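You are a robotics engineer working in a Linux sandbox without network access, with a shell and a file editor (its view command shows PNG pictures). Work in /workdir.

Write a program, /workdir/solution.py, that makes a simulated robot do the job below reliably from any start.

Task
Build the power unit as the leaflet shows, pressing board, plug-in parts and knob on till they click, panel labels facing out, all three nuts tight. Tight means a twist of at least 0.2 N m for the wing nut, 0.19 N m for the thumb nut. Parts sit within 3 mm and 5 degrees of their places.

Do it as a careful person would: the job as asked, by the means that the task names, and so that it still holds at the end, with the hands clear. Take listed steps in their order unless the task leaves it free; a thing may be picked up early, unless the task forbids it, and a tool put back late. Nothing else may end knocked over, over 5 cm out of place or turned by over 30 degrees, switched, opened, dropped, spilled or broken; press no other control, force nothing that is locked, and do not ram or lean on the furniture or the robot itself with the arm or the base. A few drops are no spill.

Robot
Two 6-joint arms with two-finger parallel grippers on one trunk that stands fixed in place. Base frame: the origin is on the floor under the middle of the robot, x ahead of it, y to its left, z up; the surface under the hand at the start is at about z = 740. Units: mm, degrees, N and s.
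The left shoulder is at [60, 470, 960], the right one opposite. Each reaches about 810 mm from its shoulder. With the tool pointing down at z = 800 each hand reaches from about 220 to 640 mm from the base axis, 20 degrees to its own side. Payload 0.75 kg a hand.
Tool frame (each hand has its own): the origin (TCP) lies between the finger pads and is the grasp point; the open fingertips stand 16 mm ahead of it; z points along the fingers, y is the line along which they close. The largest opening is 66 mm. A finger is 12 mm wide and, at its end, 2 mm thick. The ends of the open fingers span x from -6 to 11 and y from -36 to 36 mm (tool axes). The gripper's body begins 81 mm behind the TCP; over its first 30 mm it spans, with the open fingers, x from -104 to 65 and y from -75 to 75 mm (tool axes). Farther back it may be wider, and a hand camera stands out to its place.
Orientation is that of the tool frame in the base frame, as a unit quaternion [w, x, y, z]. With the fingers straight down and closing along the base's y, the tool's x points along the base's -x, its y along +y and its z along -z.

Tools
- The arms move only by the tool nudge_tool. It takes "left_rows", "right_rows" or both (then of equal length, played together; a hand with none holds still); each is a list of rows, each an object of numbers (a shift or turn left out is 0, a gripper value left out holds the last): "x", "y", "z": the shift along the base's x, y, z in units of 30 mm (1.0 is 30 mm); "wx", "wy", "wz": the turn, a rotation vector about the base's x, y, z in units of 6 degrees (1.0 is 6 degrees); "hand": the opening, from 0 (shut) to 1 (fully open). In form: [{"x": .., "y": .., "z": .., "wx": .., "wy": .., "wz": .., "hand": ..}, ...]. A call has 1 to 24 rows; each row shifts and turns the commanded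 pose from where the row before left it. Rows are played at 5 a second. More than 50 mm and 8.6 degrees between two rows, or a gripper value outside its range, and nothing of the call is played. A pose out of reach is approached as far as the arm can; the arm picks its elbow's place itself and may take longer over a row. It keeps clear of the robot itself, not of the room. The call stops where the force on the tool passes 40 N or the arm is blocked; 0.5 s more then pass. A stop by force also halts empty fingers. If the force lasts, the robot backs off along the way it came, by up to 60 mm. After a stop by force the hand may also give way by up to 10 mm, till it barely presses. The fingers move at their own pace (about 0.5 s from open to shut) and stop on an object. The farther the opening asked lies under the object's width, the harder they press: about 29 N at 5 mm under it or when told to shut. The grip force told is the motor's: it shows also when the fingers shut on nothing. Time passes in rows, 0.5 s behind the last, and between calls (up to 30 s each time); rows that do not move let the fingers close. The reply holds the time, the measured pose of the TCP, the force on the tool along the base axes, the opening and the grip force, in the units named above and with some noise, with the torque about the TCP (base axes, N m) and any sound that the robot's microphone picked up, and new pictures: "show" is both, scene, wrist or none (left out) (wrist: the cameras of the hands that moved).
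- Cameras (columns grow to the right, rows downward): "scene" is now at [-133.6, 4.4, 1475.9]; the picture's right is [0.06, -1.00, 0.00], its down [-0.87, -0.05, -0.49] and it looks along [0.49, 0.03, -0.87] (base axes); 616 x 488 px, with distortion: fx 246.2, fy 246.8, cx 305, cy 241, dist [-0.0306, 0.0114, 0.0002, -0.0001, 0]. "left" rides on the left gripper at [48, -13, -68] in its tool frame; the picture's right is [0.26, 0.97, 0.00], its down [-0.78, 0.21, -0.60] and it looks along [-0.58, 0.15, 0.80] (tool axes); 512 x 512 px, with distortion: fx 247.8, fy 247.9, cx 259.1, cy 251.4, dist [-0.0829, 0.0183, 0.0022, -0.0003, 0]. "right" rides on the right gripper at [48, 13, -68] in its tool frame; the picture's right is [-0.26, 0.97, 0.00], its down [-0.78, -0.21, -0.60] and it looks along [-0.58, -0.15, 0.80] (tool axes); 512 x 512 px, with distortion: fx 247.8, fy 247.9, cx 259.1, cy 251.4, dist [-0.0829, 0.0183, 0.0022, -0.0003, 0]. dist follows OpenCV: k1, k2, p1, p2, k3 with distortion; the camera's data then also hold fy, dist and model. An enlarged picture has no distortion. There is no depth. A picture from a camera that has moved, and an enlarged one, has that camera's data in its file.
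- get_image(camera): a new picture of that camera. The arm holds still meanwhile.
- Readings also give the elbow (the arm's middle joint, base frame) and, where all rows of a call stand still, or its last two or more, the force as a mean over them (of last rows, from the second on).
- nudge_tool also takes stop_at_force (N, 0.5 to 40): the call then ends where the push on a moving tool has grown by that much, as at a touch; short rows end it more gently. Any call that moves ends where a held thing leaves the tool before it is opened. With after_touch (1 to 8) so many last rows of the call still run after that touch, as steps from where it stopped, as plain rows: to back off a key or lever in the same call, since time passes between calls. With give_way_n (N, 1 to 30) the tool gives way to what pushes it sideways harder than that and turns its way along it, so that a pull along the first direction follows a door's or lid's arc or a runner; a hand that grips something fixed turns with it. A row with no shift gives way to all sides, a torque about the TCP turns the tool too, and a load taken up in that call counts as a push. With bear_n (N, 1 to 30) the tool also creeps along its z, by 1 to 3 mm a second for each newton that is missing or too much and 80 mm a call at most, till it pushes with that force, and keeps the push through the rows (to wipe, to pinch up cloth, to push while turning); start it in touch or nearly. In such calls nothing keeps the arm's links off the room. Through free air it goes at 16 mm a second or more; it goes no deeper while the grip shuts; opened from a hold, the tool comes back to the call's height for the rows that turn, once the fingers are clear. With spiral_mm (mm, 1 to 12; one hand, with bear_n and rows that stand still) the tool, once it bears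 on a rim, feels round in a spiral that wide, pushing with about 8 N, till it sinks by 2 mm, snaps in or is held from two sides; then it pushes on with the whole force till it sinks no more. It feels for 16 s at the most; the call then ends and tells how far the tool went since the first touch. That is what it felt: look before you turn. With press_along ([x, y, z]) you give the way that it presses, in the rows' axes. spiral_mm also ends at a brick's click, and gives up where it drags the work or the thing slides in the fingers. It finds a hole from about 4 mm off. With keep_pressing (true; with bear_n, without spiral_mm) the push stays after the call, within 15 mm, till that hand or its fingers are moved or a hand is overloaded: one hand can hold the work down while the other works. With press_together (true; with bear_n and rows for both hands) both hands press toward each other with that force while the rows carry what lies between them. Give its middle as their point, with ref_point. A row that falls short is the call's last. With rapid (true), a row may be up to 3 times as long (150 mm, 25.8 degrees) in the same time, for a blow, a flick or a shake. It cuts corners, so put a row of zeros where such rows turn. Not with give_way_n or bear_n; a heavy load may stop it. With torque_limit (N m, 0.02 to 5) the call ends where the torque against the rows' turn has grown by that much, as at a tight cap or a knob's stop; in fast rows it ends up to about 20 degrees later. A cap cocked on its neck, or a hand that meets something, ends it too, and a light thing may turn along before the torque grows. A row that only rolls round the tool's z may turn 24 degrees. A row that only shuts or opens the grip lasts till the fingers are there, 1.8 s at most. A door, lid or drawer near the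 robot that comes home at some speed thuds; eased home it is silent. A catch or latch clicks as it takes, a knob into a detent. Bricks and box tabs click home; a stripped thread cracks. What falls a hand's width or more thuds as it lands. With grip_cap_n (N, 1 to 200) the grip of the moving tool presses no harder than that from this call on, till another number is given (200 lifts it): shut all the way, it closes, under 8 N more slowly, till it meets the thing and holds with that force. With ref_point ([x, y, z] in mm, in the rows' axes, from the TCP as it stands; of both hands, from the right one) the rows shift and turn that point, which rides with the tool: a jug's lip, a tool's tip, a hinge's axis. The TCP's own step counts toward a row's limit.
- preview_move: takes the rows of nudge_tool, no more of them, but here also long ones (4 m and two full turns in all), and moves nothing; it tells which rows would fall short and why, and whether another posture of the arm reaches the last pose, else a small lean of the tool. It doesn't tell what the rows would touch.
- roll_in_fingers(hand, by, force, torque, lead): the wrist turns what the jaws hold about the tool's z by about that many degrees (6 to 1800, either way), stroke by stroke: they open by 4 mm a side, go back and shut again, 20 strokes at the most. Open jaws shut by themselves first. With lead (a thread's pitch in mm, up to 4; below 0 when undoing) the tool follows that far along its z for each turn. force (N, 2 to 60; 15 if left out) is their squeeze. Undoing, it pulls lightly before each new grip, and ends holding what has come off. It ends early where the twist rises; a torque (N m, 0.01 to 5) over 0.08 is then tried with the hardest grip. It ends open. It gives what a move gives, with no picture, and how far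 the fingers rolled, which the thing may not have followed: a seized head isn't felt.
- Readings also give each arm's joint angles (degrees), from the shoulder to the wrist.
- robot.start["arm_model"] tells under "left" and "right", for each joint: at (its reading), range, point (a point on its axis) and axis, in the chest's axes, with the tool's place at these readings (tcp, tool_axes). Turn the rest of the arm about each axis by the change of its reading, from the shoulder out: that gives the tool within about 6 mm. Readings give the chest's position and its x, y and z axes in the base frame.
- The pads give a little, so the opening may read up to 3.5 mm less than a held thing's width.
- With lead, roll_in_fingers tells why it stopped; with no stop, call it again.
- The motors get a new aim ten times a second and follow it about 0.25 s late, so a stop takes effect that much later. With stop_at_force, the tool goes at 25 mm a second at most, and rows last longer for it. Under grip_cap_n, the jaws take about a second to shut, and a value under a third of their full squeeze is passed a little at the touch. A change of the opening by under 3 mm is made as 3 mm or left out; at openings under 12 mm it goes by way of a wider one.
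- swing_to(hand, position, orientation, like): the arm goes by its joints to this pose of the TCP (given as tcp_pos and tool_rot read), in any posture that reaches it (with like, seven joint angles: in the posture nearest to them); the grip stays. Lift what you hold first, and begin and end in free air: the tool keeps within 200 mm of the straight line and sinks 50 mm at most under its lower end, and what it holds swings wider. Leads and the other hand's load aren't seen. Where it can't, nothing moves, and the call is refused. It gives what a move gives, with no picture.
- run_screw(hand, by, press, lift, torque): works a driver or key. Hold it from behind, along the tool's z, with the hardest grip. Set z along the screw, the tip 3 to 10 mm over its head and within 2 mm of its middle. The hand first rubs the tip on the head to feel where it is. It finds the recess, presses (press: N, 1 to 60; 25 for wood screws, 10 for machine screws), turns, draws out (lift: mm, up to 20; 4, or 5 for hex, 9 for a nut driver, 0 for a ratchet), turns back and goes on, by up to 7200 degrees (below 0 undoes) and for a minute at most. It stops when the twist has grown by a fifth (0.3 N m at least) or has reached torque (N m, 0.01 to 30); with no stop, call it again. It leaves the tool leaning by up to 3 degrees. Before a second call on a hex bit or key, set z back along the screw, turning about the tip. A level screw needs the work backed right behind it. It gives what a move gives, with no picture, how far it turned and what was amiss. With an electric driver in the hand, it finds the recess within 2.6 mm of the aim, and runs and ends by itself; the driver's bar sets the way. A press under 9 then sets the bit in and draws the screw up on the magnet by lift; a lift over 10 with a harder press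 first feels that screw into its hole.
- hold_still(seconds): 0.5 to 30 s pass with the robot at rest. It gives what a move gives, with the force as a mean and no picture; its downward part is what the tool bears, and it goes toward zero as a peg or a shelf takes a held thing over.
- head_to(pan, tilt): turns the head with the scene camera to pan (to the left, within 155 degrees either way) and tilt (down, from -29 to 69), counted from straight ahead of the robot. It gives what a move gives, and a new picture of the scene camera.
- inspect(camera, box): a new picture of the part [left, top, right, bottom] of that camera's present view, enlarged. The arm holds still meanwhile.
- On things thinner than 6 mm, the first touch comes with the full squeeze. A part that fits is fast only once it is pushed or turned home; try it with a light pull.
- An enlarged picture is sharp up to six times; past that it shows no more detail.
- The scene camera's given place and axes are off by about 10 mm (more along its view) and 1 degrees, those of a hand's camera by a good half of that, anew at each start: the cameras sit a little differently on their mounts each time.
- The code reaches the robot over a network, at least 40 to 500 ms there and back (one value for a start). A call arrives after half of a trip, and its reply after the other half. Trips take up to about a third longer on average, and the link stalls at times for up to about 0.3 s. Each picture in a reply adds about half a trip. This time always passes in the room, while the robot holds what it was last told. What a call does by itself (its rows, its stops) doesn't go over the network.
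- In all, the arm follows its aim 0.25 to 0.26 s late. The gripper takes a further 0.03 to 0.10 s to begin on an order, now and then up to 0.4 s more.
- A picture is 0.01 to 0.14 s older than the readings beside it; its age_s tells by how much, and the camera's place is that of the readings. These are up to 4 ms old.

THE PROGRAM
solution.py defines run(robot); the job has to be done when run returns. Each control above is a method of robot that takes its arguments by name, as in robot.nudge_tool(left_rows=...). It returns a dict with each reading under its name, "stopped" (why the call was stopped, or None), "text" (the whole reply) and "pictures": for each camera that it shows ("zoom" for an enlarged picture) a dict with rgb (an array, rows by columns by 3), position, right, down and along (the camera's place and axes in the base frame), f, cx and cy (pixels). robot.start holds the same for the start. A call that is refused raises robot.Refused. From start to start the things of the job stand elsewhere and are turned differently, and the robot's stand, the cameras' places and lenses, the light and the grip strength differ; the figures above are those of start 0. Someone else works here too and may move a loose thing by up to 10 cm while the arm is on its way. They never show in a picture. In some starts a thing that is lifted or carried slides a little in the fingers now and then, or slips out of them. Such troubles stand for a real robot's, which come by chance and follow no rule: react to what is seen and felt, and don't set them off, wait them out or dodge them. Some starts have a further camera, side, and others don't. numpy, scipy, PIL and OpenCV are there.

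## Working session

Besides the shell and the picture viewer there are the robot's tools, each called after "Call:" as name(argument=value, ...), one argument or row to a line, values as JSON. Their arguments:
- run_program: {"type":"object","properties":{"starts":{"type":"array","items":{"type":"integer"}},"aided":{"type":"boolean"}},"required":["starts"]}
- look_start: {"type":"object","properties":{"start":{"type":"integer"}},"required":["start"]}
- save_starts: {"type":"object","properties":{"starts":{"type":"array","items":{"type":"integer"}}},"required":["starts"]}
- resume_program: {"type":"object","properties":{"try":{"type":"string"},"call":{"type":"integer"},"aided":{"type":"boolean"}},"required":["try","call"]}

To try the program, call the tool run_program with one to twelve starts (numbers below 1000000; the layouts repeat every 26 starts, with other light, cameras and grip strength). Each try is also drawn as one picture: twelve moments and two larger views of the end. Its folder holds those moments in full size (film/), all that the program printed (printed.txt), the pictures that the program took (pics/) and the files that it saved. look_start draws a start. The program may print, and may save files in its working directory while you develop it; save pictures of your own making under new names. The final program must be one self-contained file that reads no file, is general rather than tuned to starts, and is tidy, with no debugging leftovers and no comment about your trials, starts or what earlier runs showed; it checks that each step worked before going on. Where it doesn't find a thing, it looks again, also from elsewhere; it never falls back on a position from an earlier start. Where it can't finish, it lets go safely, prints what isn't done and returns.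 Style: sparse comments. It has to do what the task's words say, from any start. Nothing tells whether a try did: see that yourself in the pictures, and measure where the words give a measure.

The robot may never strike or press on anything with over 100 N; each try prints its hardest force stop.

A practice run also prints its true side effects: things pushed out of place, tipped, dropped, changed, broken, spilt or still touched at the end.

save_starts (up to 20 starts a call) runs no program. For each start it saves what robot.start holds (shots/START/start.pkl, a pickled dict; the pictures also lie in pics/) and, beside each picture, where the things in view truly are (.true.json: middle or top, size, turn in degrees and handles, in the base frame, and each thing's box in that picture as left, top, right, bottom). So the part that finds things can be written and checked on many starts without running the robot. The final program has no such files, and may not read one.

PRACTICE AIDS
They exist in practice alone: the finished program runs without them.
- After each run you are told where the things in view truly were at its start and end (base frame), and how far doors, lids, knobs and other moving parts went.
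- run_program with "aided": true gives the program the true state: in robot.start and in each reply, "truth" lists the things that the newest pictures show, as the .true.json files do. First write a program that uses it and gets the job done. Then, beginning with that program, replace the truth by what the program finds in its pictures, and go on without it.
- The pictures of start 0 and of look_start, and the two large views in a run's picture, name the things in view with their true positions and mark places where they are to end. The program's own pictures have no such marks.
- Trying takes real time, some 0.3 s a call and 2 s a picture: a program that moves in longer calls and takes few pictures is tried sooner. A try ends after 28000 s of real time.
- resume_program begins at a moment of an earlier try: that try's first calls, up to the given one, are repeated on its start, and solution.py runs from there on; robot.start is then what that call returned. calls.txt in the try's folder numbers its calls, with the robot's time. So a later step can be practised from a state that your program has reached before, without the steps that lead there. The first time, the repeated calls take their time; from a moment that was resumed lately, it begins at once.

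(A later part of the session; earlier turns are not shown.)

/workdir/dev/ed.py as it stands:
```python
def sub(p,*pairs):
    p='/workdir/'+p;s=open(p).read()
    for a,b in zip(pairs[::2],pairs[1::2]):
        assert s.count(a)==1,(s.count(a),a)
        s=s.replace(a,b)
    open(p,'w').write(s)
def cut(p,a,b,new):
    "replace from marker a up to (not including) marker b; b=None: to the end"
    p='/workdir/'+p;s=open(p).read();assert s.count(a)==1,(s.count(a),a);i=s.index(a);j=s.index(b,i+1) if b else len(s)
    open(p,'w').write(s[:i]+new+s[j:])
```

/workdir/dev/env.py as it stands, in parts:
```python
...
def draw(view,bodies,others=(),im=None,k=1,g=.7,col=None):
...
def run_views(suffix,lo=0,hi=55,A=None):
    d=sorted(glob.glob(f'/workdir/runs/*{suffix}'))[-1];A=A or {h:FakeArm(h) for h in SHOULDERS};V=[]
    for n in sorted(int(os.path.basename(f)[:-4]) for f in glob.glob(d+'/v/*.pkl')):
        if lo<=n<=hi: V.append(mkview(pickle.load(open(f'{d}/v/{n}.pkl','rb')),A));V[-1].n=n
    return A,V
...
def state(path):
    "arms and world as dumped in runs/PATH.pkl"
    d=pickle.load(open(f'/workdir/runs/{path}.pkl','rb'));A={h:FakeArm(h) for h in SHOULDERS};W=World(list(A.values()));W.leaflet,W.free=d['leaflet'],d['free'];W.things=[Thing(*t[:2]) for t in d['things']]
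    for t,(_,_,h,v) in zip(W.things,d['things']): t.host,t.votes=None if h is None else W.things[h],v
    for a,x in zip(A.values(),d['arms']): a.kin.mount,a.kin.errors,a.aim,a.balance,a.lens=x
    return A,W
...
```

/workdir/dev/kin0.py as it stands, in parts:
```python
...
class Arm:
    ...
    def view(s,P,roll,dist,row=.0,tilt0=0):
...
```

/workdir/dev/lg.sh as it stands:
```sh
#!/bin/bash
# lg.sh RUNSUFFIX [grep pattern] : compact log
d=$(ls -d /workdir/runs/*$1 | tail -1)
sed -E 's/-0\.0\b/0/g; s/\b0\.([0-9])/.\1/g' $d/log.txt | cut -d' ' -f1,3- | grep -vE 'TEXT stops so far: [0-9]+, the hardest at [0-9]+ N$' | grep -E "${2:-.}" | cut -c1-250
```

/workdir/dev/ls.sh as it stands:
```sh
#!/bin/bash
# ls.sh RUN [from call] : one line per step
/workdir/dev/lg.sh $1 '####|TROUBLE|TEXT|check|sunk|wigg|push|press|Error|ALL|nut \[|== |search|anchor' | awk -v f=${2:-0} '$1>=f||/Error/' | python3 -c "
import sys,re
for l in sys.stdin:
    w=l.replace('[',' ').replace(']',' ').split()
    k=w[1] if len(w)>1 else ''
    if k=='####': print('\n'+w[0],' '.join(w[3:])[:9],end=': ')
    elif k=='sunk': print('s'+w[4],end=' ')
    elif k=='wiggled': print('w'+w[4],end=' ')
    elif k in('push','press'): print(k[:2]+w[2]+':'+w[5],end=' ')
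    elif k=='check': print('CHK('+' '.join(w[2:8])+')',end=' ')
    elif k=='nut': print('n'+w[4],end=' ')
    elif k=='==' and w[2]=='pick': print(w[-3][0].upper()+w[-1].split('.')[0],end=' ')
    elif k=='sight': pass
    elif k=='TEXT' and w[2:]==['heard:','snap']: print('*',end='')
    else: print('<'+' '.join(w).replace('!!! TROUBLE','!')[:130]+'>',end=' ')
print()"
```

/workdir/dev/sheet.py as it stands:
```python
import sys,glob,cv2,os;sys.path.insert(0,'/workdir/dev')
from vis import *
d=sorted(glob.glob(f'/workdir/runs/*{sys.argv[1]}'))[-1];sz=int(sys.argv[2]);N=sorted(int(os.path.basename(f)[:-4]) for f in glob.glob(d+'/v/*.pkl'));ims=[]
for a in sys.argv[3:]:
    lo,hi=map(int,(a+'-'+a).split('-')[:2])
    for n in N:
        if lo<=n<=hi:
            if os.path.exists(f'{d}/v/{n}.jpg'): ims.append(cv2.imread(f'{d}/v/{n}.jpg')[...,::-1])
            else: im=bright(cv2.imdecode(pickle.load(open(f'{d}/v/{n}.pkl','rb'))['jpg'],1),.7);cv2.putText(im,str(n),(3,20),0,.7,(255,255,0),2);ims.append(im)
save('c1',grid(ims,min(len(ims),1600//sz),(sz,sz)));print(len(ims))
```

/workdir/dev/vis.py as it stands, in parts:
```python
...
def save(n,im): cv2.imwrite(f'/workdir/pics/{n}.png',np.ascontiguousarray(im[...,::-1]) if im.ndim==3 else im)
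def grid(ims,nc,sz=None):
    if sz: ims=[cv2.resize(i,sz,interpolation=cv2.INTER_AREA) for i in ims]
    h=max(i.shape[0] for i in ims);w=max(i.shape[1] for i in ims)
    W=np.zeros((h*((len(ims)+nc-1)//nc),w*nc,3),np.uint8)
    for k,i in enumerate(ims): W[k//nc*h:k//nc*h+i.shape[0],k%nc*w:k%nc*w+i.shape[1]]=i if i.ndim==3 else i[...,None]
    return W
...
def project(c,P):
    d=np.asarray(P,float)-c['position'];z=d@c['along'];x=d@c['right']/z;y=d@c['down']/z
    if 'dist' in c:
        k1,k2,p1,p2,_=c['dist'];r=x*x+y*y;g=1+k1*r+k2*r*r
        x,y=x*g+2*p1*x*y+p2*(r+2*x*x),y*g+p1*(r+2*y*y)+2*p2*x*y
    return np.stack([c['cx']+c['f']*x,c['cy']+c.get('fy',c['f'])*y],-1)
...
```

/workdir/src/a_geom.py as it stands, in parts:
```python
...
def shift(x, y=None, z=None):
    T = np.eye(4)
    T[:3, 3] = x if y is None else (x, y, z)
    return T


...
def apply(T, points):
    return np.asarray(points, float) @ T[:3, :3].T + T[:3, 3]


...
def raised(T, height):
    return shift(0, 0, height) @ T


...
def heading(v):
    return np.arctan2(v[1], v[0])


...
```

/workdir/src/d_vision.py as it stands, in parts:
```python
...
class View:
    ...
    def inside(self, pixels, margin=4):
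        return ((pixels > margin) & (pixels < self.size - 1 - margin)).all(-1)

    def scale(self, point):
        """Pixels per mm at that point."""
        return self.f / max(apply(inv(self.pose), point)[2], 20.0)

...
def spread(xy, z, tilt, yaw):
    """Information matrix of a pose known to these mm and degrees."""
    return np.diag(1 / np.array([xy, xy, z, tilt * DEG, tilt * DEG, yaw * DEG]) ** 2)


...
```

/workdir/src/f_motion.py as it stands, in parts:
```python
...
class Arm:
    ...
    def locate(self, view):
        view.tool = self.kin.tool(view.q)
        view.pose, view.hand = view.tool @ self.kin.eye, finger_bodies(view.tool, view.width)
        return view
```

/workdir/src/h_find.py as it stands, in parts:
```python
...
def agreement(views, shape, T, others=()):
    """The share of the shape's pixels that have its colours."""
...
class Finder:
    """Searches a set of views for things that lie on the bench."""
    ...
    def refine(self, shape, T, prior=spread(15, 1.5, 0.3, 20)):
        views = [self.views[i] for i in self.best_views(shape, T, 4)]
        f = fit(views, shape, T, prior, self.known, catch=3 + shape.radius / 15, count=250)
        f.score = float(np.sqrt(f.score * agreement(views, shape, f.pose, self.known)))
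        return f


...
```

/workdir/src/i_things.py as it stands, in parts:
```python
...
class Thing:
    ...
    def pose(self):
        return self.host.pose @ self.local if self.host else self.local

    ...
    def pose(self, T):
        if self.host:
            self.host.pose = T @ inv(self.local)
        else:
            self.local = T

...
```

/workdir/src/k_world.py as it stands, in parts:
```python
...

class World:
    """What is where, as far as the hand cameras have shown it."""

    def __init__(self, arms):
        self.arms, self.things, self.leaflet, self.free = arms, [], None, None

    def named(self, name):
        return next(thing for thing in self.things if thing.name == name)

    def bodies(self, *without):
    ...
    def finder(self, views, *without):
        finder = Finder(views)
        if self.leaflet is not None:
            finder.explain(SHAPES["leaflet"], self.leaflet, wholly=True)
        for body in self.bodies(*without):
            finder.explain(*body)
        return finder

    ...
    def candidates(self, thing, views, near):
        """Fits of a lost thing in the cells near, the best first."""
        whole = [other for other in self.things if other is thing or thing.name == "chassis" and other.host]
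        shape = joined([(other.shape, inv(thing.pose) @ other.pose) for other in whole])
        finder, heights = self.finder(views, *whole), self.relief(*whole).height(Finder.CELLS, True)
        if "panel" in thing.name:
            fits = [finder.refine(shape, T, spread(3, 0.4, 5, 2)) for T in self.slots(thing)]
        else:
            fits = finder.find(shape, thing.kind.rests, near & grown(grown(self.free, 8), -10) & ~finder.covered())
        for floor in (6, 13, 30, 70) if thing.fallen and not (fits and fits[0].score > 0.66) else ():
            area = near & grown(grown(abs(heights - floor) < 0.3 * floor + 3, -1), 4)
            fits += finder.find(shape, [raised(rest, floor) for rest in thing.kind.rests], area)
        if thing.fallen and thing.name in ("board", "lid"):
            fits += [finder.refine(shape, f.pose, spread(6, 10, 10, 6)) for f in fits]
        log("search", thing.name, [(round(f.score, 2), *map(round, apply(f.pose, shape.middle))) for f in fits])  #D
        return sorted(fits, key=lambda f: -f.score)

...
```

View /workdir/pics/c1.png

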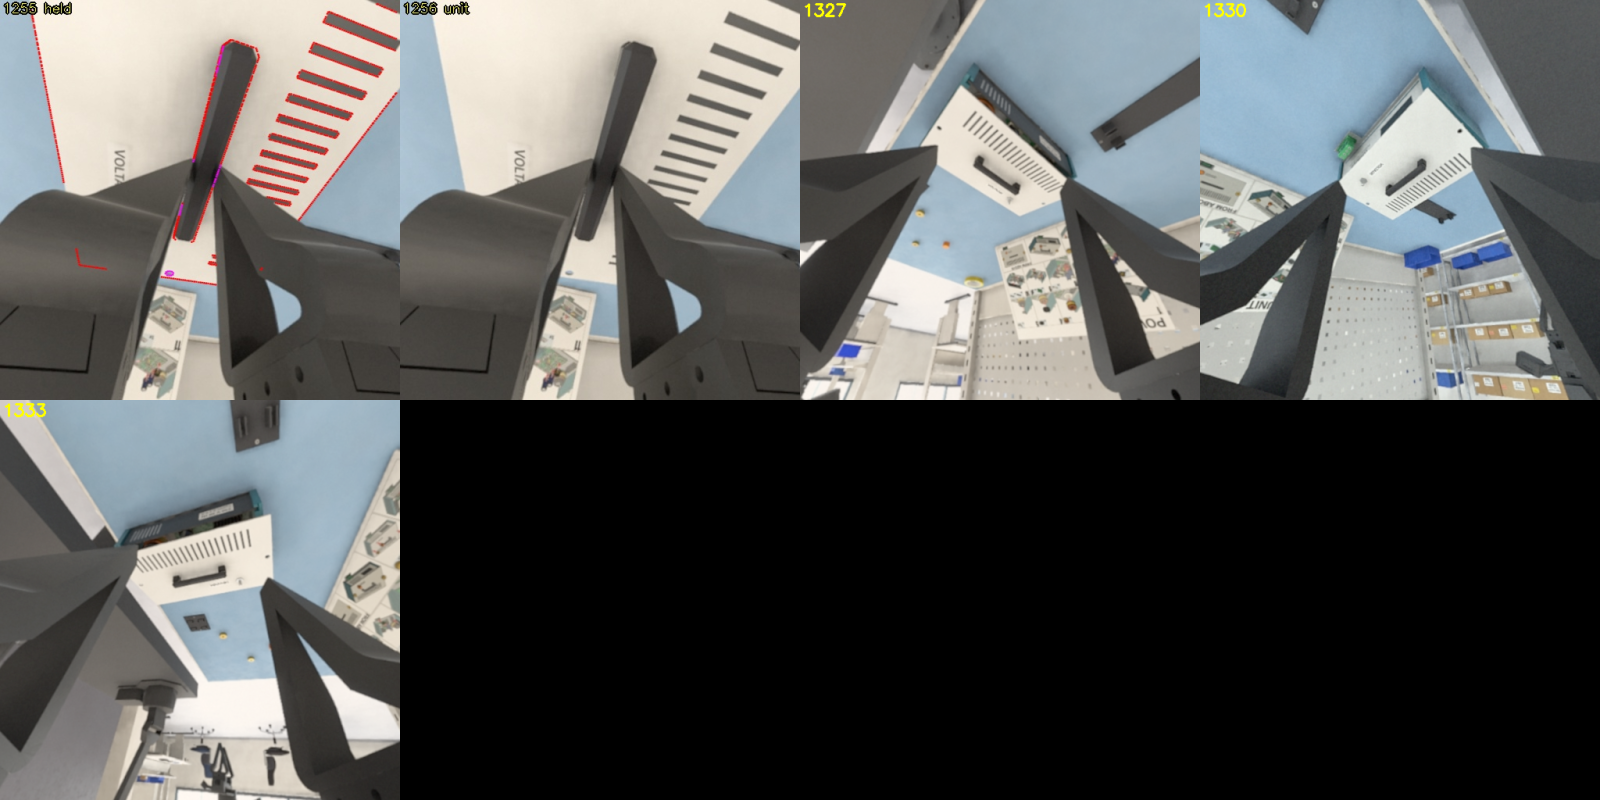

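```bash
cd /workdir && for d in runs/03[5-9]* runs/04*; do [ -f $d/log.txt ] && dev/ls.sh ${d#runs/} | grep ' 16 lid' | sed "s/^/${d#runs/} /" | cut -c1-200; done; for d in runs/03[7-9]* runs/04*; do [ -f $d/log.txt ] && dev/ls.sh ${d#runs/} | grep -E ' (10|11) fuse' | sed -E 's/<[^>]*>//g; s/CHK\([^)]*\)/C/g' | sed "s/^/${d#runs/} /" | cut -c1-170; done; grep -n -A8 'def lid_solids' src/c_parts.py
```

```text
036_start3 1212 16 lid: L s.3 CHK(-.1 -.4 .1 -.1 0 -.4) 
037_start10 1316 16 lid: L s.2 CHK(-.5 -.1 .2 .1 0 .3) 
037_start11 1184 16 lid: L s.2 CHK(-.6 -.6 .3 .0 -.1 -.1) 
037_start15 1146 16 lid: L s.1 CHK(.4 -.8 0 0 .0 .0) 
037_start16 1454 16 lid: L s-1.0 CHK(1.3 .4 .2 -.1 0 .2) 
037_start8 1124 16 lid: L <1134 TEXT stopped in row 6 (left hand): the held thing left the tool; the commanded pose is now the measured one> <1134 ! the left arm fell short (stopped in row 6 (left han
040_start4 1213 16 lid: L s.3 CHK(1.2 -.5 .3 .0 -.1 -.2) 
042_start1 1372 16 lid: L s.2 CHK(.7 -.8 .2 -.1 -.1 -.1) 
042_start11 1150 16 lid: L s.1 CHK(.7 -.4 .5 -.1 -.1 .1) 
042_start13 1429 16 lid: L s.3 CHK(.6 -.6 .2 0 -.1 .0) 
042_start20 1238 16 lid: L s8.0 w8.0 s8.2 w8.3 s15.0 w15.0 <1324 TEXT stopped in row 1 (left hand): the held thing left the tool; the commanded pose is now the measured one> <1324 ! the left arm fell 
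042_start3 1398 16 lid: L s.4 CHK(-.2 .2 .1 0 -.1 0) 
042_start5 1450 16 lid: L s1.2 CHK(-1.3 .3 .4 -.1 .0 .3) 
042_start9 1211 16 lid: L <1219 ! a poor grip on the lid> L <1223 ! the lid is not where it was> <1231 search lid (.97, 369, 556, 753)> L s.2 CHK(.0 -.2 .1 .1 -.1 .0) 
037_start10 958 10 fuse: L20 s7.0 w6.3 s7.6 w6.4 s6.3 w5.9 pu8:5.8 pu14:3.0 pu20:1.6  pu26:.5 C 
037_start10 1017 11 fuse: R L s6.3 w5.2 pu8:4.8  pu14:.5 C 
037_start11 818 10 fuse: L10 s5.2 pu8:4.1 *pu14:.1 C 
037_start11 855 11 fuse: L s5.2 pu8:2.0 *pu14:-.7 C 
037_start14 789 10 fuse: L s5.5 pu8:4.5 pu14:1.8 pu20:.0 pu26:-1.4 C pr12:-1.8 pr18:-1.8 pr24:-1.6 pr29:-1.6 pr34:-1.6 C 
037_start14 841 11 fuse: L s6.2 w5.7 pu8:4.7 *pu14:.4 C 
037_start15 856 10 fuse: L s5.6 pu8:4.5 *pu14:-.1 C 
037_start15 885 11 fuse: L s5.4 pu8:2.8 *pu14:.0 C 
037_start16 1069 10 fuse: R9 s7.3 w6.9 s7.1 w6.4 s8.4 w7.3 s7.3 w6.4 s7.7 w6.4 s6.4 pu8:5.4 *pu14:1.7 C 
037_start16 1181 11 fuse: R9 s5.4 pu8:2.4 *pu14:-.9 C 
037_start8 841 10 fuse: L1 s5.2 pu8:4.5 *pu14:1.0 C 
037_start8 878 11 fuse: L1 s5.4 pu8:5.1 pu14:2.6 *pu20:-.4 C 
040_start21 972 10 fuse: L s6.6 w6.3 s4.5 pu8:4.4 pu14:2.1 *pu20:-.4 C 
040_start21 1023 11 fuse: L s4.7 pu8:4.5 pu14:1.3 pu20:-.5 pu26:-1.2 C pr12:-2.3 pr18:-2.2 pr24:-2.4 pr29:-2.4 pr34:-2.6 C 
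040_start23 907 10 fuse: R L *s-.9 C 
040_start23 957 11 fuse: R L s4.8 pu8:4.2 pu14:2.2 *pu20:-.6 C 
040_start4 925 10 fuse: L20 s4.5 pu8:2.5 *pu14:-.2 C 
040_start4 958 11 fuse: L20 s5.3 pu8:3.9 pu14:3.1 pu20:3.1 pu26:2.8 C pr12:.7 pr18:-2.6 *pr24:-3.9 C 
042_start1 1046 10 fuse: R L10 s5.5 pu8:4.8 *pu14:-.1 C 
042_start1 1101 11 fuse: R L s5.2 pu8:3.9 *pu14:-.5 C 
042_start11 789 10 fuse: L9 s4.8 pu8:3.4 pu14:3.0 *pu20:-1.0 C 
042_start11 829 11 fuse: L s4.4 *pu8:.2 C 
042_start119 896 10 fuse: L   L s5.5 pu8:4.6 *pu14:-.3 C 
042_start119 959 11 fuse: L   L11 s5.4 pu8:4.7 *pu14:.0 C 
042_start121 894 10 fuse: R   R5 L s5.3 pu8:4.0 *pu14:.2 C 
042_start121 976 11 fuse: R   R3  L s4.5 pu8:4.3 *pu14:.8 C 
042_start122 834 10 fuse: L1       
042_start122 869 11 fuse:     
042_start123 788 10 fuse: L10    L   L s5.4 pu8:4.6 pu14:1.4 pu20:-1.3 pu26:-4.2  C pr12:-.8 pr18:-.8 pr24:-.9 pr29:-1.1  C 
042_start123 893 11 fuse: L   L  L  L   
042_start13 1043 10 fuse: R19 s8.1 w5.3 s5.3 pu8:5.1 pu14:2.8      R20 s7.7 w6.2 s6.0 w5.4 pu8:3.6 *pu14:.9 C 
042_start13 1135 11 fuse: R10 s5.5 pu8:4.1 pu14:3.7 pu20:1.1 *pu26:-4.8 C 
042_start20 933 10 fuse: R L s6.8 w5.2 s5.1 pu8:2.0 *pu14:-.8 C 
042_start20 988 11 fuse: R  L s5.1 pu8:4.0 *pu14:-.6 C 
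042_start3 877 10 fuse: R10 s4.9 pu8:1.5 *pu14:-.5 C 
042_start3 907 11 fuse: R10 s6.0 w5.7 pu8:5.6 pu14:4.5  pu20:4.6 pu26:-.3  s6.2 w5.5 pu8:5.5 pu14:4.0 pu20:4.0 pu26:4.1 C pr12:-1.1 pr18:-3.9 pr24:-4.4 pr29:-4.6 pr34:-5.
042_start5 1012 10 fuse: R1 L s5.0 pu8:3.9 pu14:.9 pu20:-.6 pu26:-.8 C pr12:-.8 pr18:-.8 pr24:-.9 pr29:-.9  C 
042_start5 1084 11 fuse: R1 L s5.4 pu8:3.5 *pu14:-.3 C 
042_start9 893 10 fuse: R L10 s5.4 pu8:5.0 pu14:2.2 *pu20:-.2 C 
042_start9 950 11 fuse: R L10 s5.8 w5.4 pu8:4.7 pu14:3.2 *pu20:-.1 C 
60:def lid_solids():
61-    return [prism(rect(268, 164), 0, 2, "white"),
62-            *[spot(rect(3.3, 36, x, 50), 2.1, "ink") for x in range(-100, 101, 10)],
63-            *[spot(circle(3.7, x), 2, "metal") for x in (-126, 126)],
64-            prism(blunted(104, 13, 2), 20, 24, "black"), prism(rect(100, 9), 24, 26, "black", ""),
65-            *[prism(rect(11, 11, x), 2, 20, "black", "") for x in (-45, 45)],
66-            rod(7.3, 2, 3.5, "grey", "", 70, -48), rod(3, 3.5, 16.5, "metal", "", 70, -48)]
67-
68-
```

```bash
cd /workdir && sed -n '/^class Fit/,$p' src/d_vision.py; grep -E '^(1333|1344|1432|143[3-9]|1335|1347) ' runs/042_start20/log.txt | cut -c1-700; cat > dev/t2.py <<'E'
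exec(open('/workdir/dev/env.py').read())
def log(*a): print(*a)
A,W=state('042_start20/state1238');t=W.named('lid');t.pose=shift(376,93,825)@rz(heading(W.named('chassis').pose[:,0]));t.fallen=True;ims=[]
for lo,hi in((1327,1333),(1336,1344),(1348,1357)):
    _,V=run_views('042_start20',lo,hi,A)
    for v in V: v.arm.locate(v)
    t0=time.time();F=W.candidates(t,V,norm(Finder.CELLS-(376,93),axis=2)<150);print(time.time()-t0,F[0].pose.round(2))
    ims+=[draw(v,[(t.shape,F[0].pose)]) for v in V]
save('c1',grid(ims,5,(320,320)))
E
python3 dev/t2.py | cut -c1-600
```

```text
class Fit:
    """A pose found in pictures, with the share of the outline that was seen and its information matrix."""

    def __init__(self, pose, score=0.0, info=None, count=0):
        self.pose, self.score, self.count = pose, score, count
        self.info = np.zeros((6, 6)) if info is None else info


def spread(xy, z, tilt, yaw):
    """Information matrix of a pose known to these mm and degrees."""
    return np.diag(1 / np.array([xy, xy, z, tilt * DEG, tilt * DEG, yaw * DEG]) ** 2)


def blunt(info, limit):
    """The information that is left when an error with the information `limit` is added."""
    return info - info @ np.linalg.solve(info + limit, info)


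def fit(views, shape, T, prior, others=(), search=0.0, catch=3.0, count=700, start=None):
    """Pose of the shape near T. The outline is slid up to `search` mm, then drawn to edges within `catch` mm."""
    views = views if isinstance(views, list) else [views]
    expected, T = T, T if start is None else start

    def outlines():
        found = [Outline(v, v.shape or shape, T, [*others, *v.hand], count) for v in views]
        return [o for o in found if len(o) >= 12]

    lines = outlines()
    if lines and search:
        view = lines[0].view
        middle = apply(T, lines[0].points.mean(0))
        slid = view.project(middle) + lines[0].slide(T, min(search * view.scale(middle), 150))[0]
        ray, eye = view.rays(slid), view.pose[:3, 3]
        pull = prior[:3, :3] @ ray
        T = shift(eye + ray * (pull @ (middle - eye)) / (pull @ ray) - middle) @ T
        lines = outlines()
    if not lines:
        return Fit(expected)
    scale = lines[0].view.scale(apply(T, lines[0].points.mean(0)))
    wide, drawn_at = max(catch * scale, 3.0), T
    for width in [*np.geomspace(wide, 2.5, 3 + int(2 * np.log2(wide / 2.5))), 2.5, 2.5]:
        d = offset(drawn_at, T)
        if norm(d[:3]) + norm(d[3:]) * shape.radius > (4.0 if width > 2.5 else 1.0):
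            lines, drawn_at = outlines(), T
            if not lines:
                return Fit(expected)
        pitch = 1 if width < 9 else 2 if width < 20 else 3
        matches = [o.match(T, int(width / pitch + 1), pitch, 0.7 * width) for o in lines]
        error, strength, J = (np.concatenate(x) for x in zip(*matches))
        weight = np.concatenate([o.weight for o in lines])
        trust = 1 / (max(weight.sum() / (120 * len(lines)), 1) * (0.25 * width) ** 2
                     + weight.sum() / len(lines) * (SHAPE_ERROR * scale) ** 2)
        d, back = np.zeros(6), prior @ offset(T, expected)
        for soft in (0.8, 0.45, 0.3):
            w = trust * weight * strength / (1 + ((error - J @ d) / (soft * width)) ** 2) ** 2
            info = (J * w[:, None]).T @ J
            d = np.linalg.solve(info + prior, J.T @ (w * error) + back)
        T = moved(T, d)
    seen = strength / (1 + ((error - J @ d) / 1.5) ** 4)
    return Fit(T, float(weight @ seen / weight.sum()), info, len(weight))
1333 1885 search lid [(0.16, 542, 166, 755), (0.1, 473, 173, 753), (0.58, 426, 138, 816), (0.14, 218, 59, 823), (0.19, 534, 160, 749), (0.16, 475, 165, 762), (0.59, 427, 141, 813), (0.15, 217, 57, 820)]
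1333 1885 == pick lid 0.04 left 13 1.23
1335 1892 sight lid 0.07 0.62 589 [-3.2 -11.4 -0.1 0.1 0.1 0.3]
1335 1892 !!! TROUBLE the lid is not where it was
1344 1910 search lid [(0.39, 491, 182, 758), (0.07, 475, 179, 752), (0.16, 461, 215, 754), (0.27, 448, 108, 783), (0.41, 411, 95, 822), (0.79, 495, 184, 752), (0.13, 474, 180, 749), (0.13, 458, 214, 744), (0.27, 446, 110, 783), (0.47, 412, 94, 822)]
1344 1910 == pick lid 2.29 left 13 25.89
1347 1922 sight lid 0.02 0.18 244 [-2.9 -1.7 0.0 -0.0 0.0 7.1]
1347 1922 !!! TROUBLE the lid is not where it was
1432 2091 search lid [(0.56, 368, -756, 750), (0.47, 586, -752, 751), (0.12, 162, 95, 752), (0.18, 193, 99, 758), (0.32, 434, 157, 766), (0.13, 195, 95, 767), (0.33, 442, 151, 782), (0.49, 370, 91, 822), (0.55, 367, -751, 768), (0.44, 583, -749, 765), (0.17, 162, 95, 750), (0.16, 197, 102, 763), (0.13, 436, 158, 770), (0.14, 195, 97, 764), (0.34, 440, 150, 784), (0.72, 370, 88, 834)]
1432 2091 == pick lid 0.24 left 13 9.14
1434 2103 sight lid 0.92 0.94 615 [-0.7 0.0 1.1 1.7 2.2 0.3]
1438 2108 at [1.5 1.0 0.3 0.3 0.2 0.3]
1439 2110 grip 12.60 33.00
search lid [(0.18, 537, 176, 756), (0.08, 476, 188, 753), (0.58, 426, 138, 816), (0.14, 217, 66, 823), (0.17, 538, 175, 743), (0.12, 474, 185, 758), (0.59, 428, 142, 811), (0.14, 217, 65, 822)]
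1.8839073181152344 [[  1.    -0.03  -0.02 428.05]
 [  0.03   1.     0.01 142.36]
 [  0.02  -0.01   1.   798.32]
 [  0.     0.     0.     1.  ]]
search lid [(0.61, 503, 176, 753), (0.1, 164, 86, 753), (0.09, 481, 155, 754), (0.5, 413, 125, 824), (0.19, 206, 71, 823), (0.71, 500, 175, 747), (0.21, 169, 82, 766), (0.21, 479, 155, 769), (0.38, 416, 130, 825), (0.18, 208, 69, 821)]
2.0011260509490967 [[  0.09  -0.99  -0.11 501.27]
 [  1.     0.09   0.01 174.59]
 [  0.    -0.11   0.99 734.43]
 [  0.     0.     0.     1.  ]]
search lid [(0.16, 233, 210, 754), (0.08, 485, 161, 753), (0.5, 248, 168, 769), (0.36, 443, 118, 822), (0.25, 343, 130, 825), (0.17, 228, 214, 747), (0.06, 488, 156, 754), (0.58, 241, 171, 764), (0.32, 441, 119, 825), (0.34, 339, 130, 826)]
1.8992717266082764 [[ -0.01   1.    -0.05 241.28]
 [ -1.    -0.01  -0.02 171.2 ]
 [ -0.02   0.05   1.   750.92]
 [  0.     0.     0.     1.  ]]
```

View /workdir/pics/c1.png

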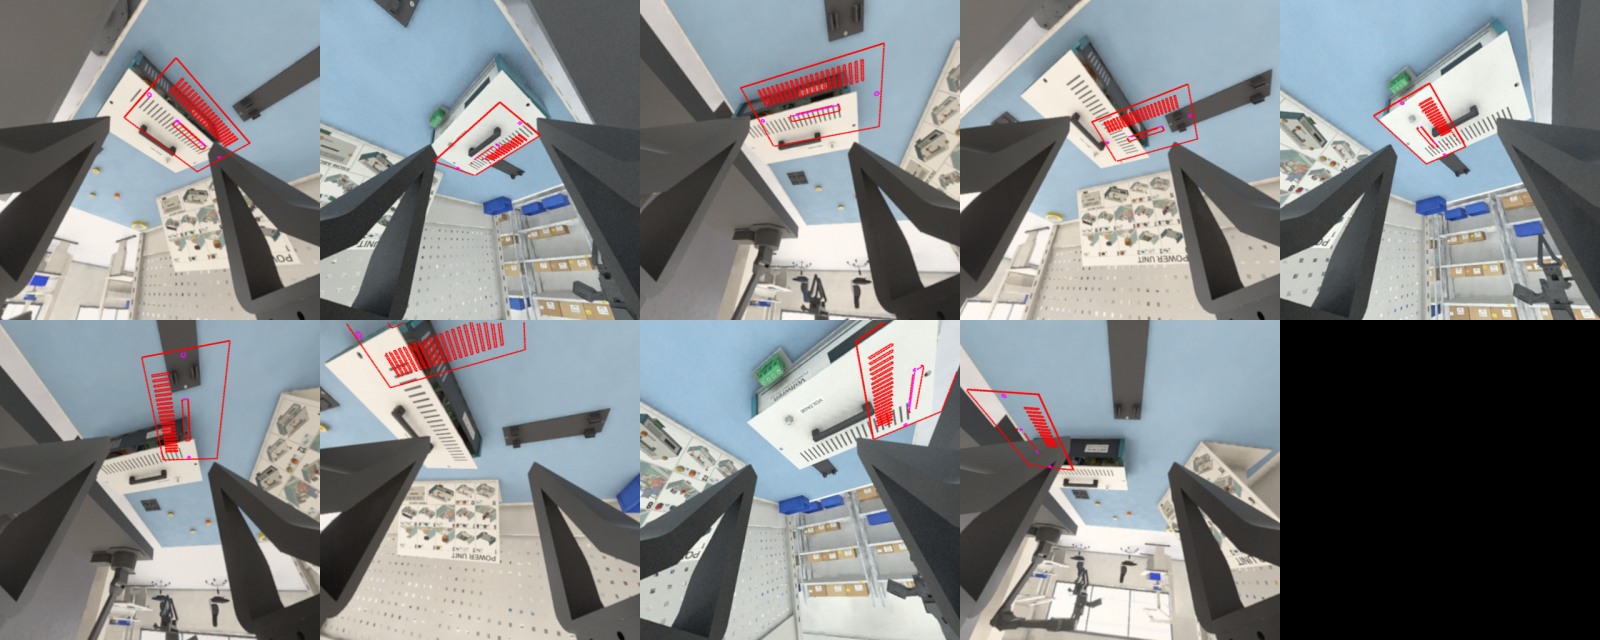

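```bash
cd /workdir && python3 - <<'E'
exec(open('dev/ed.py').read())
sub('src/k_world.py','''        for floor in (6, 13, 30, 70) if thing.fallen and not (fits and fits[0].score > 0.66) else ():
''','''        large = thing.name in ("board", "lid")
        for floor in (6, 13, 30, 70, 82)[:4 + large] if thing.fallen and (large or not fits or fits[0].score < 0.66) else ():
''','''        if thing.fallen and thing.name in ("board", "lid"):
            fits += [finder.refine(shape, f.pose, spread(6, 10, 10, 6)) for f in fits]
''','''        if thing.fallen and large:
            starts = [f.pose for f in fits] + [raised(thing.pose, -fall) for fall in range(0, 130, 15)]
            fits = [fit_leaning(views, shape, T, finder.known) for T in starts]
''','''class World:
''','''def fit_leaning(views, shape, T, others):
    """The fit of a large part near this pose that may lie aslant on something."""
    middle = apply(T, shape.middle)
    views = sorted(views, key=lambda view: -view.scale(middle) * view.inside(view.project(middle), 1))[:6]
    for catch in (25, 15, 6):
        f = fit(views, shape, T, spread(15, 10, 10, 8), others, catch=catch, count=250)
        T = f.pose
    f.score = float(np.sqrt(f.score * agreement(views, shape, T, others)))
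    return f


class World:
''')
E
cat > dev/t2.py <<'E'
exec(open('/workdir/dev/env.py').read())
ims=[]
def case(run,st,name,lo,hi,at):
    A,W=state(f'{run}/state{st}');t=W.named(name);t.pose=shift(at)@rz(heading((W.named('chassis') if name=='lid' else t).pose[:,0]));t.fallen=True
    _,V=run_views(run,lo,hi,A)
    for v in V: v.arm.locate(v)
    t0=time.time();F=W.candidates(t,V,norm(Finder.CELLS-at[:2],axis=2)<150);print(run,'%.1fs'%(time.time()-t0),[(round(f.score,2),*map(round,f.pose[:3,3])) for f in F[:6]])
    ims.extend(draw(v,[(t.shape,F[0].pose)]) for v in V[:1])
case('042_start20',1238,'lid',1327,1333,(376,93,825));case('042_start20',1238,'lid',1336,1344,(396,113,865));case('042_start20',1238,'lid',1348,1357,(346,73,885))
case('042_start20',115,'board',129,137,(550,-170,800))
for s,n in((119,103),(121,142),(122,106),(123,109)):
    L=[l for l in open(f'/workdir/runs/042_start{s}/log.txt')];st=[l.split()[0] for l in L if 'STATE 1 ' in l][0];at=[l for l in L if 'DROPPED board' in l][0].split('[')[1].split(']')[0]
    case(f'042_start{s}',st,'board',n+1,n+10,tuple(map(float,at.split())))
save('c1',grid(ims,4,(350,350)))
E
python3 dev/t2.py | cut -c1-300
```

```text
042_start20 7.7s [(0.96, 380, 91, 823), (0.96, 380, 91, 823), (0.96, 380, 91, 823), (0.52, 389, 93, 761), (0.44, 389, 98, 772), (0.41, 384, 102, 800)]
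042_start20 7.1s [(0.95, 380, 90, 823), (0.59, 387, 95, 833), (0.58, 387, 95, 833), (0.53, 344, 89, 822), (0.52, 383, 83, 766), (0.47, 384, 111, 831)]
042_start20 6.8s [(0.76, 340, 88, 822), (0.76, 340, 88, 822), (0.76, 340, 88, 822), (0.53, 344, 76, 809), (0.5, 345, 76, 805), (0.47, 344, 89, 766)]
042_start20 3.5s [(0.71, 560, -186, 740), (0.71, 560, -186, 740), (0.71, 560, -186, 740), (0.71, 560, -186, 740), (0.71, 560, -186, 740), (0.31, 554, -169, 753)]
042_start119 1.9s [(0.64, 570, -61, 740), (0.64, 570, -61, 740), (0.64, 570, -61, 740), (0.64, 570, -61, 740), (0.64, 570, -61, 740), (0.64, 570, -61, 740)]
042_start121 3.3s [(0.67, 569, -90, 740), (0.67, 569, -90, 740), (0.67, 569, -90, 740), (0.67, 569, -90, 740), (0.67, 569, -90, 740), (0.67, 569, -90, 740)]
042_start122 3.5s [(0.63, 490, 46, 740), (0.63, 490, 46, 740), (0.63, 490, 46, 740), (0.63, 490, 46, 740), (0.63, 490, 46, 740), (0.63, 490, 46, 740)]
042_start123 3.9s [(0.64, 488, -68, 752), (0.64, 488, -68, 752), (0.63, 488, -68, 752), (0.63, 488, -68, 752), (0.63, 488, -68, 752), (0.63, 488, -68, 752)]
```

View /workdir/pics/c1.png

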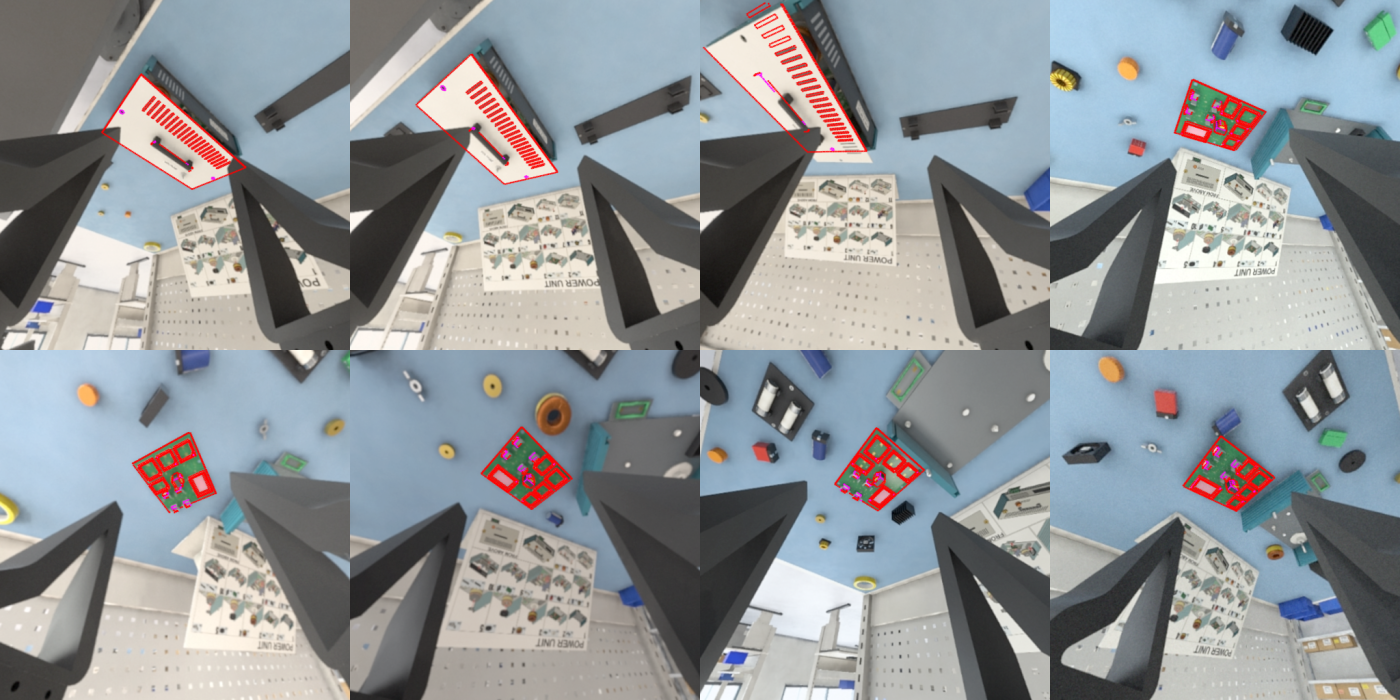

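```bash
cd /workdir && for d in runs/040* runs/042*; do [ -f $d/log.txt ] && dev/ls.sh ${d#runs/} | grep -E ' pu8' | grep -v '\*' | sed -E 's/<([^>]{0,70})[^>]*>/<\1>/g' | sed "s/^/${d#runs/} /" | cut -c1-700; done; dev/lg.sh 042_start5 . | awk '$1>=1050 && $1<=1084' | cut -c1-130; python3 dev/sheet.py 042_start5 400 1056-1068 1084 1125-1140
```

```text
040_start21 1023 11 fuse: L s4.7 pu8:4.5 pu14:1.3 pu20:-.5 pu26:-1.2 CHK(-.2 -.1 .0 .0 0 0) pr12:-2.3 pr18:-2.2 pr24:-2.4 pr29:-2.4 pr34:-2.6 CHK(-.1 -.3 -.1 .5 -.2 .0) 
042_start123 788 10 fuse: L10 <798 TEXT left hand out of reach, approached as far as the arm can: row> <798 ! the left arm fell short (out of reach)> <799 == aside fuse> L <822 == DROPPED fuse 281.2 121.2 785.5> <832 search fuse (.8, 282, 122, 746), (.61, 198, 8, 742), (.56, 197, 15> L s5.4 pu8:4.6 pu14:1.4 pu20:-1.3 pu26:-4.2 <873 anchor -.4 0 -3.4 0 0 -.2> CHK(.1 .4 -.5 .2 .1 -.1) pr12:-.8 pr18:-.8 pr24:-.9 pr29:-1.1 <891 TEXT stopped in row 2 (left hand): the force on the tool passed it> CHK(.1 .3 -.5 .1 0 -.1) 
042_start5 1012 10 fuse: R1 L s5.0 pu8:3.9 pu14:.9 pu20:-.6 pu26:-.8 CHK(.2 .4 -.5 .0 -.3 .1) pr12:-.8 pr18:-.8 pr24:-.9 pr29:-.9 <1082 TEXT stopped in row 2 (left hand): the force on the tool passed i> CHK(.1 .4 -.1 0 .0 0) 
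1050 held .78 416 [.0 .0 .0 0 .0 -.1] 12.60
1051 unit .71 266 [-.1 .0 .2 -.1 -.1 .0]
1052 at [.4 -.3 -.5 0 .0 -.2]
1056 sunk [.8 .4 5.0 0 .0 -.1]
1057 push 8 [.7 .4 3.9 -.1 0 -.1] [-5.6 2.3 10.9]
1058 held .78 367 [.0 0 -.1 .0 .1 .1] 12.60
1059 push 14 [.7 .5 .9 -.1 -.1 -.2] [5.5 -3.8 15.3]
1060 held .80 363 [0 .0 .0 .0 -.1 .1] 12.60
1061 push 20 [.5 .7 -.6 -.1 0 -.3] [-2.9 1.1 22.5]
1062 held .84 355 [.0 .0 0 0 .0 -.1] 12.60
1063 push 26 [.7 .7 -.8 -.1 -.1 -.2] [2.7 -1.7 28.2]
1064 held .84 352 [0 0 .0 0 .0 .0] 12.60
1068 unit .70 285 [-.1 -.2 -.1 .0 .1 -.1]
1069 sight fuse .73 .92 447 [-.4 -.2 .2 .2 -.1 .2]
1069 check [.2 .4 -.5 .0 -.3 .1] 
1078 press 12 [.7 -.3 -.8 0 0 .3] [.3 .1 18.5]
1079 press 18 [.7 -.2 -.8 0 0 .3] [3.2 -1.6 25.0]
1080 press 24 [.8 -.1 -.9 -.1 -.1 .4] [5.3 -2.0 32.5]
1081 press 29 [.8 0 -.9 -.1 -.1 .5] [.4 -1.0 34.5]
1082   TEXT stopped in row 2 (left hand): the force on the tool passed its limit at 40 N (the readings are from after the stop); t
1083 unit .69 221 [.4 .1 -.2 0 0 .1]
1084 sight fuse .77 .92 306 [.2 .1 .2 -.1 .3 -.1]
1084 check [.1 .4 -.1 0 .0 0] 
1084 #### STATE 11 fuse
1084 == pick fuse 2.02 right 14 1.26
9
```

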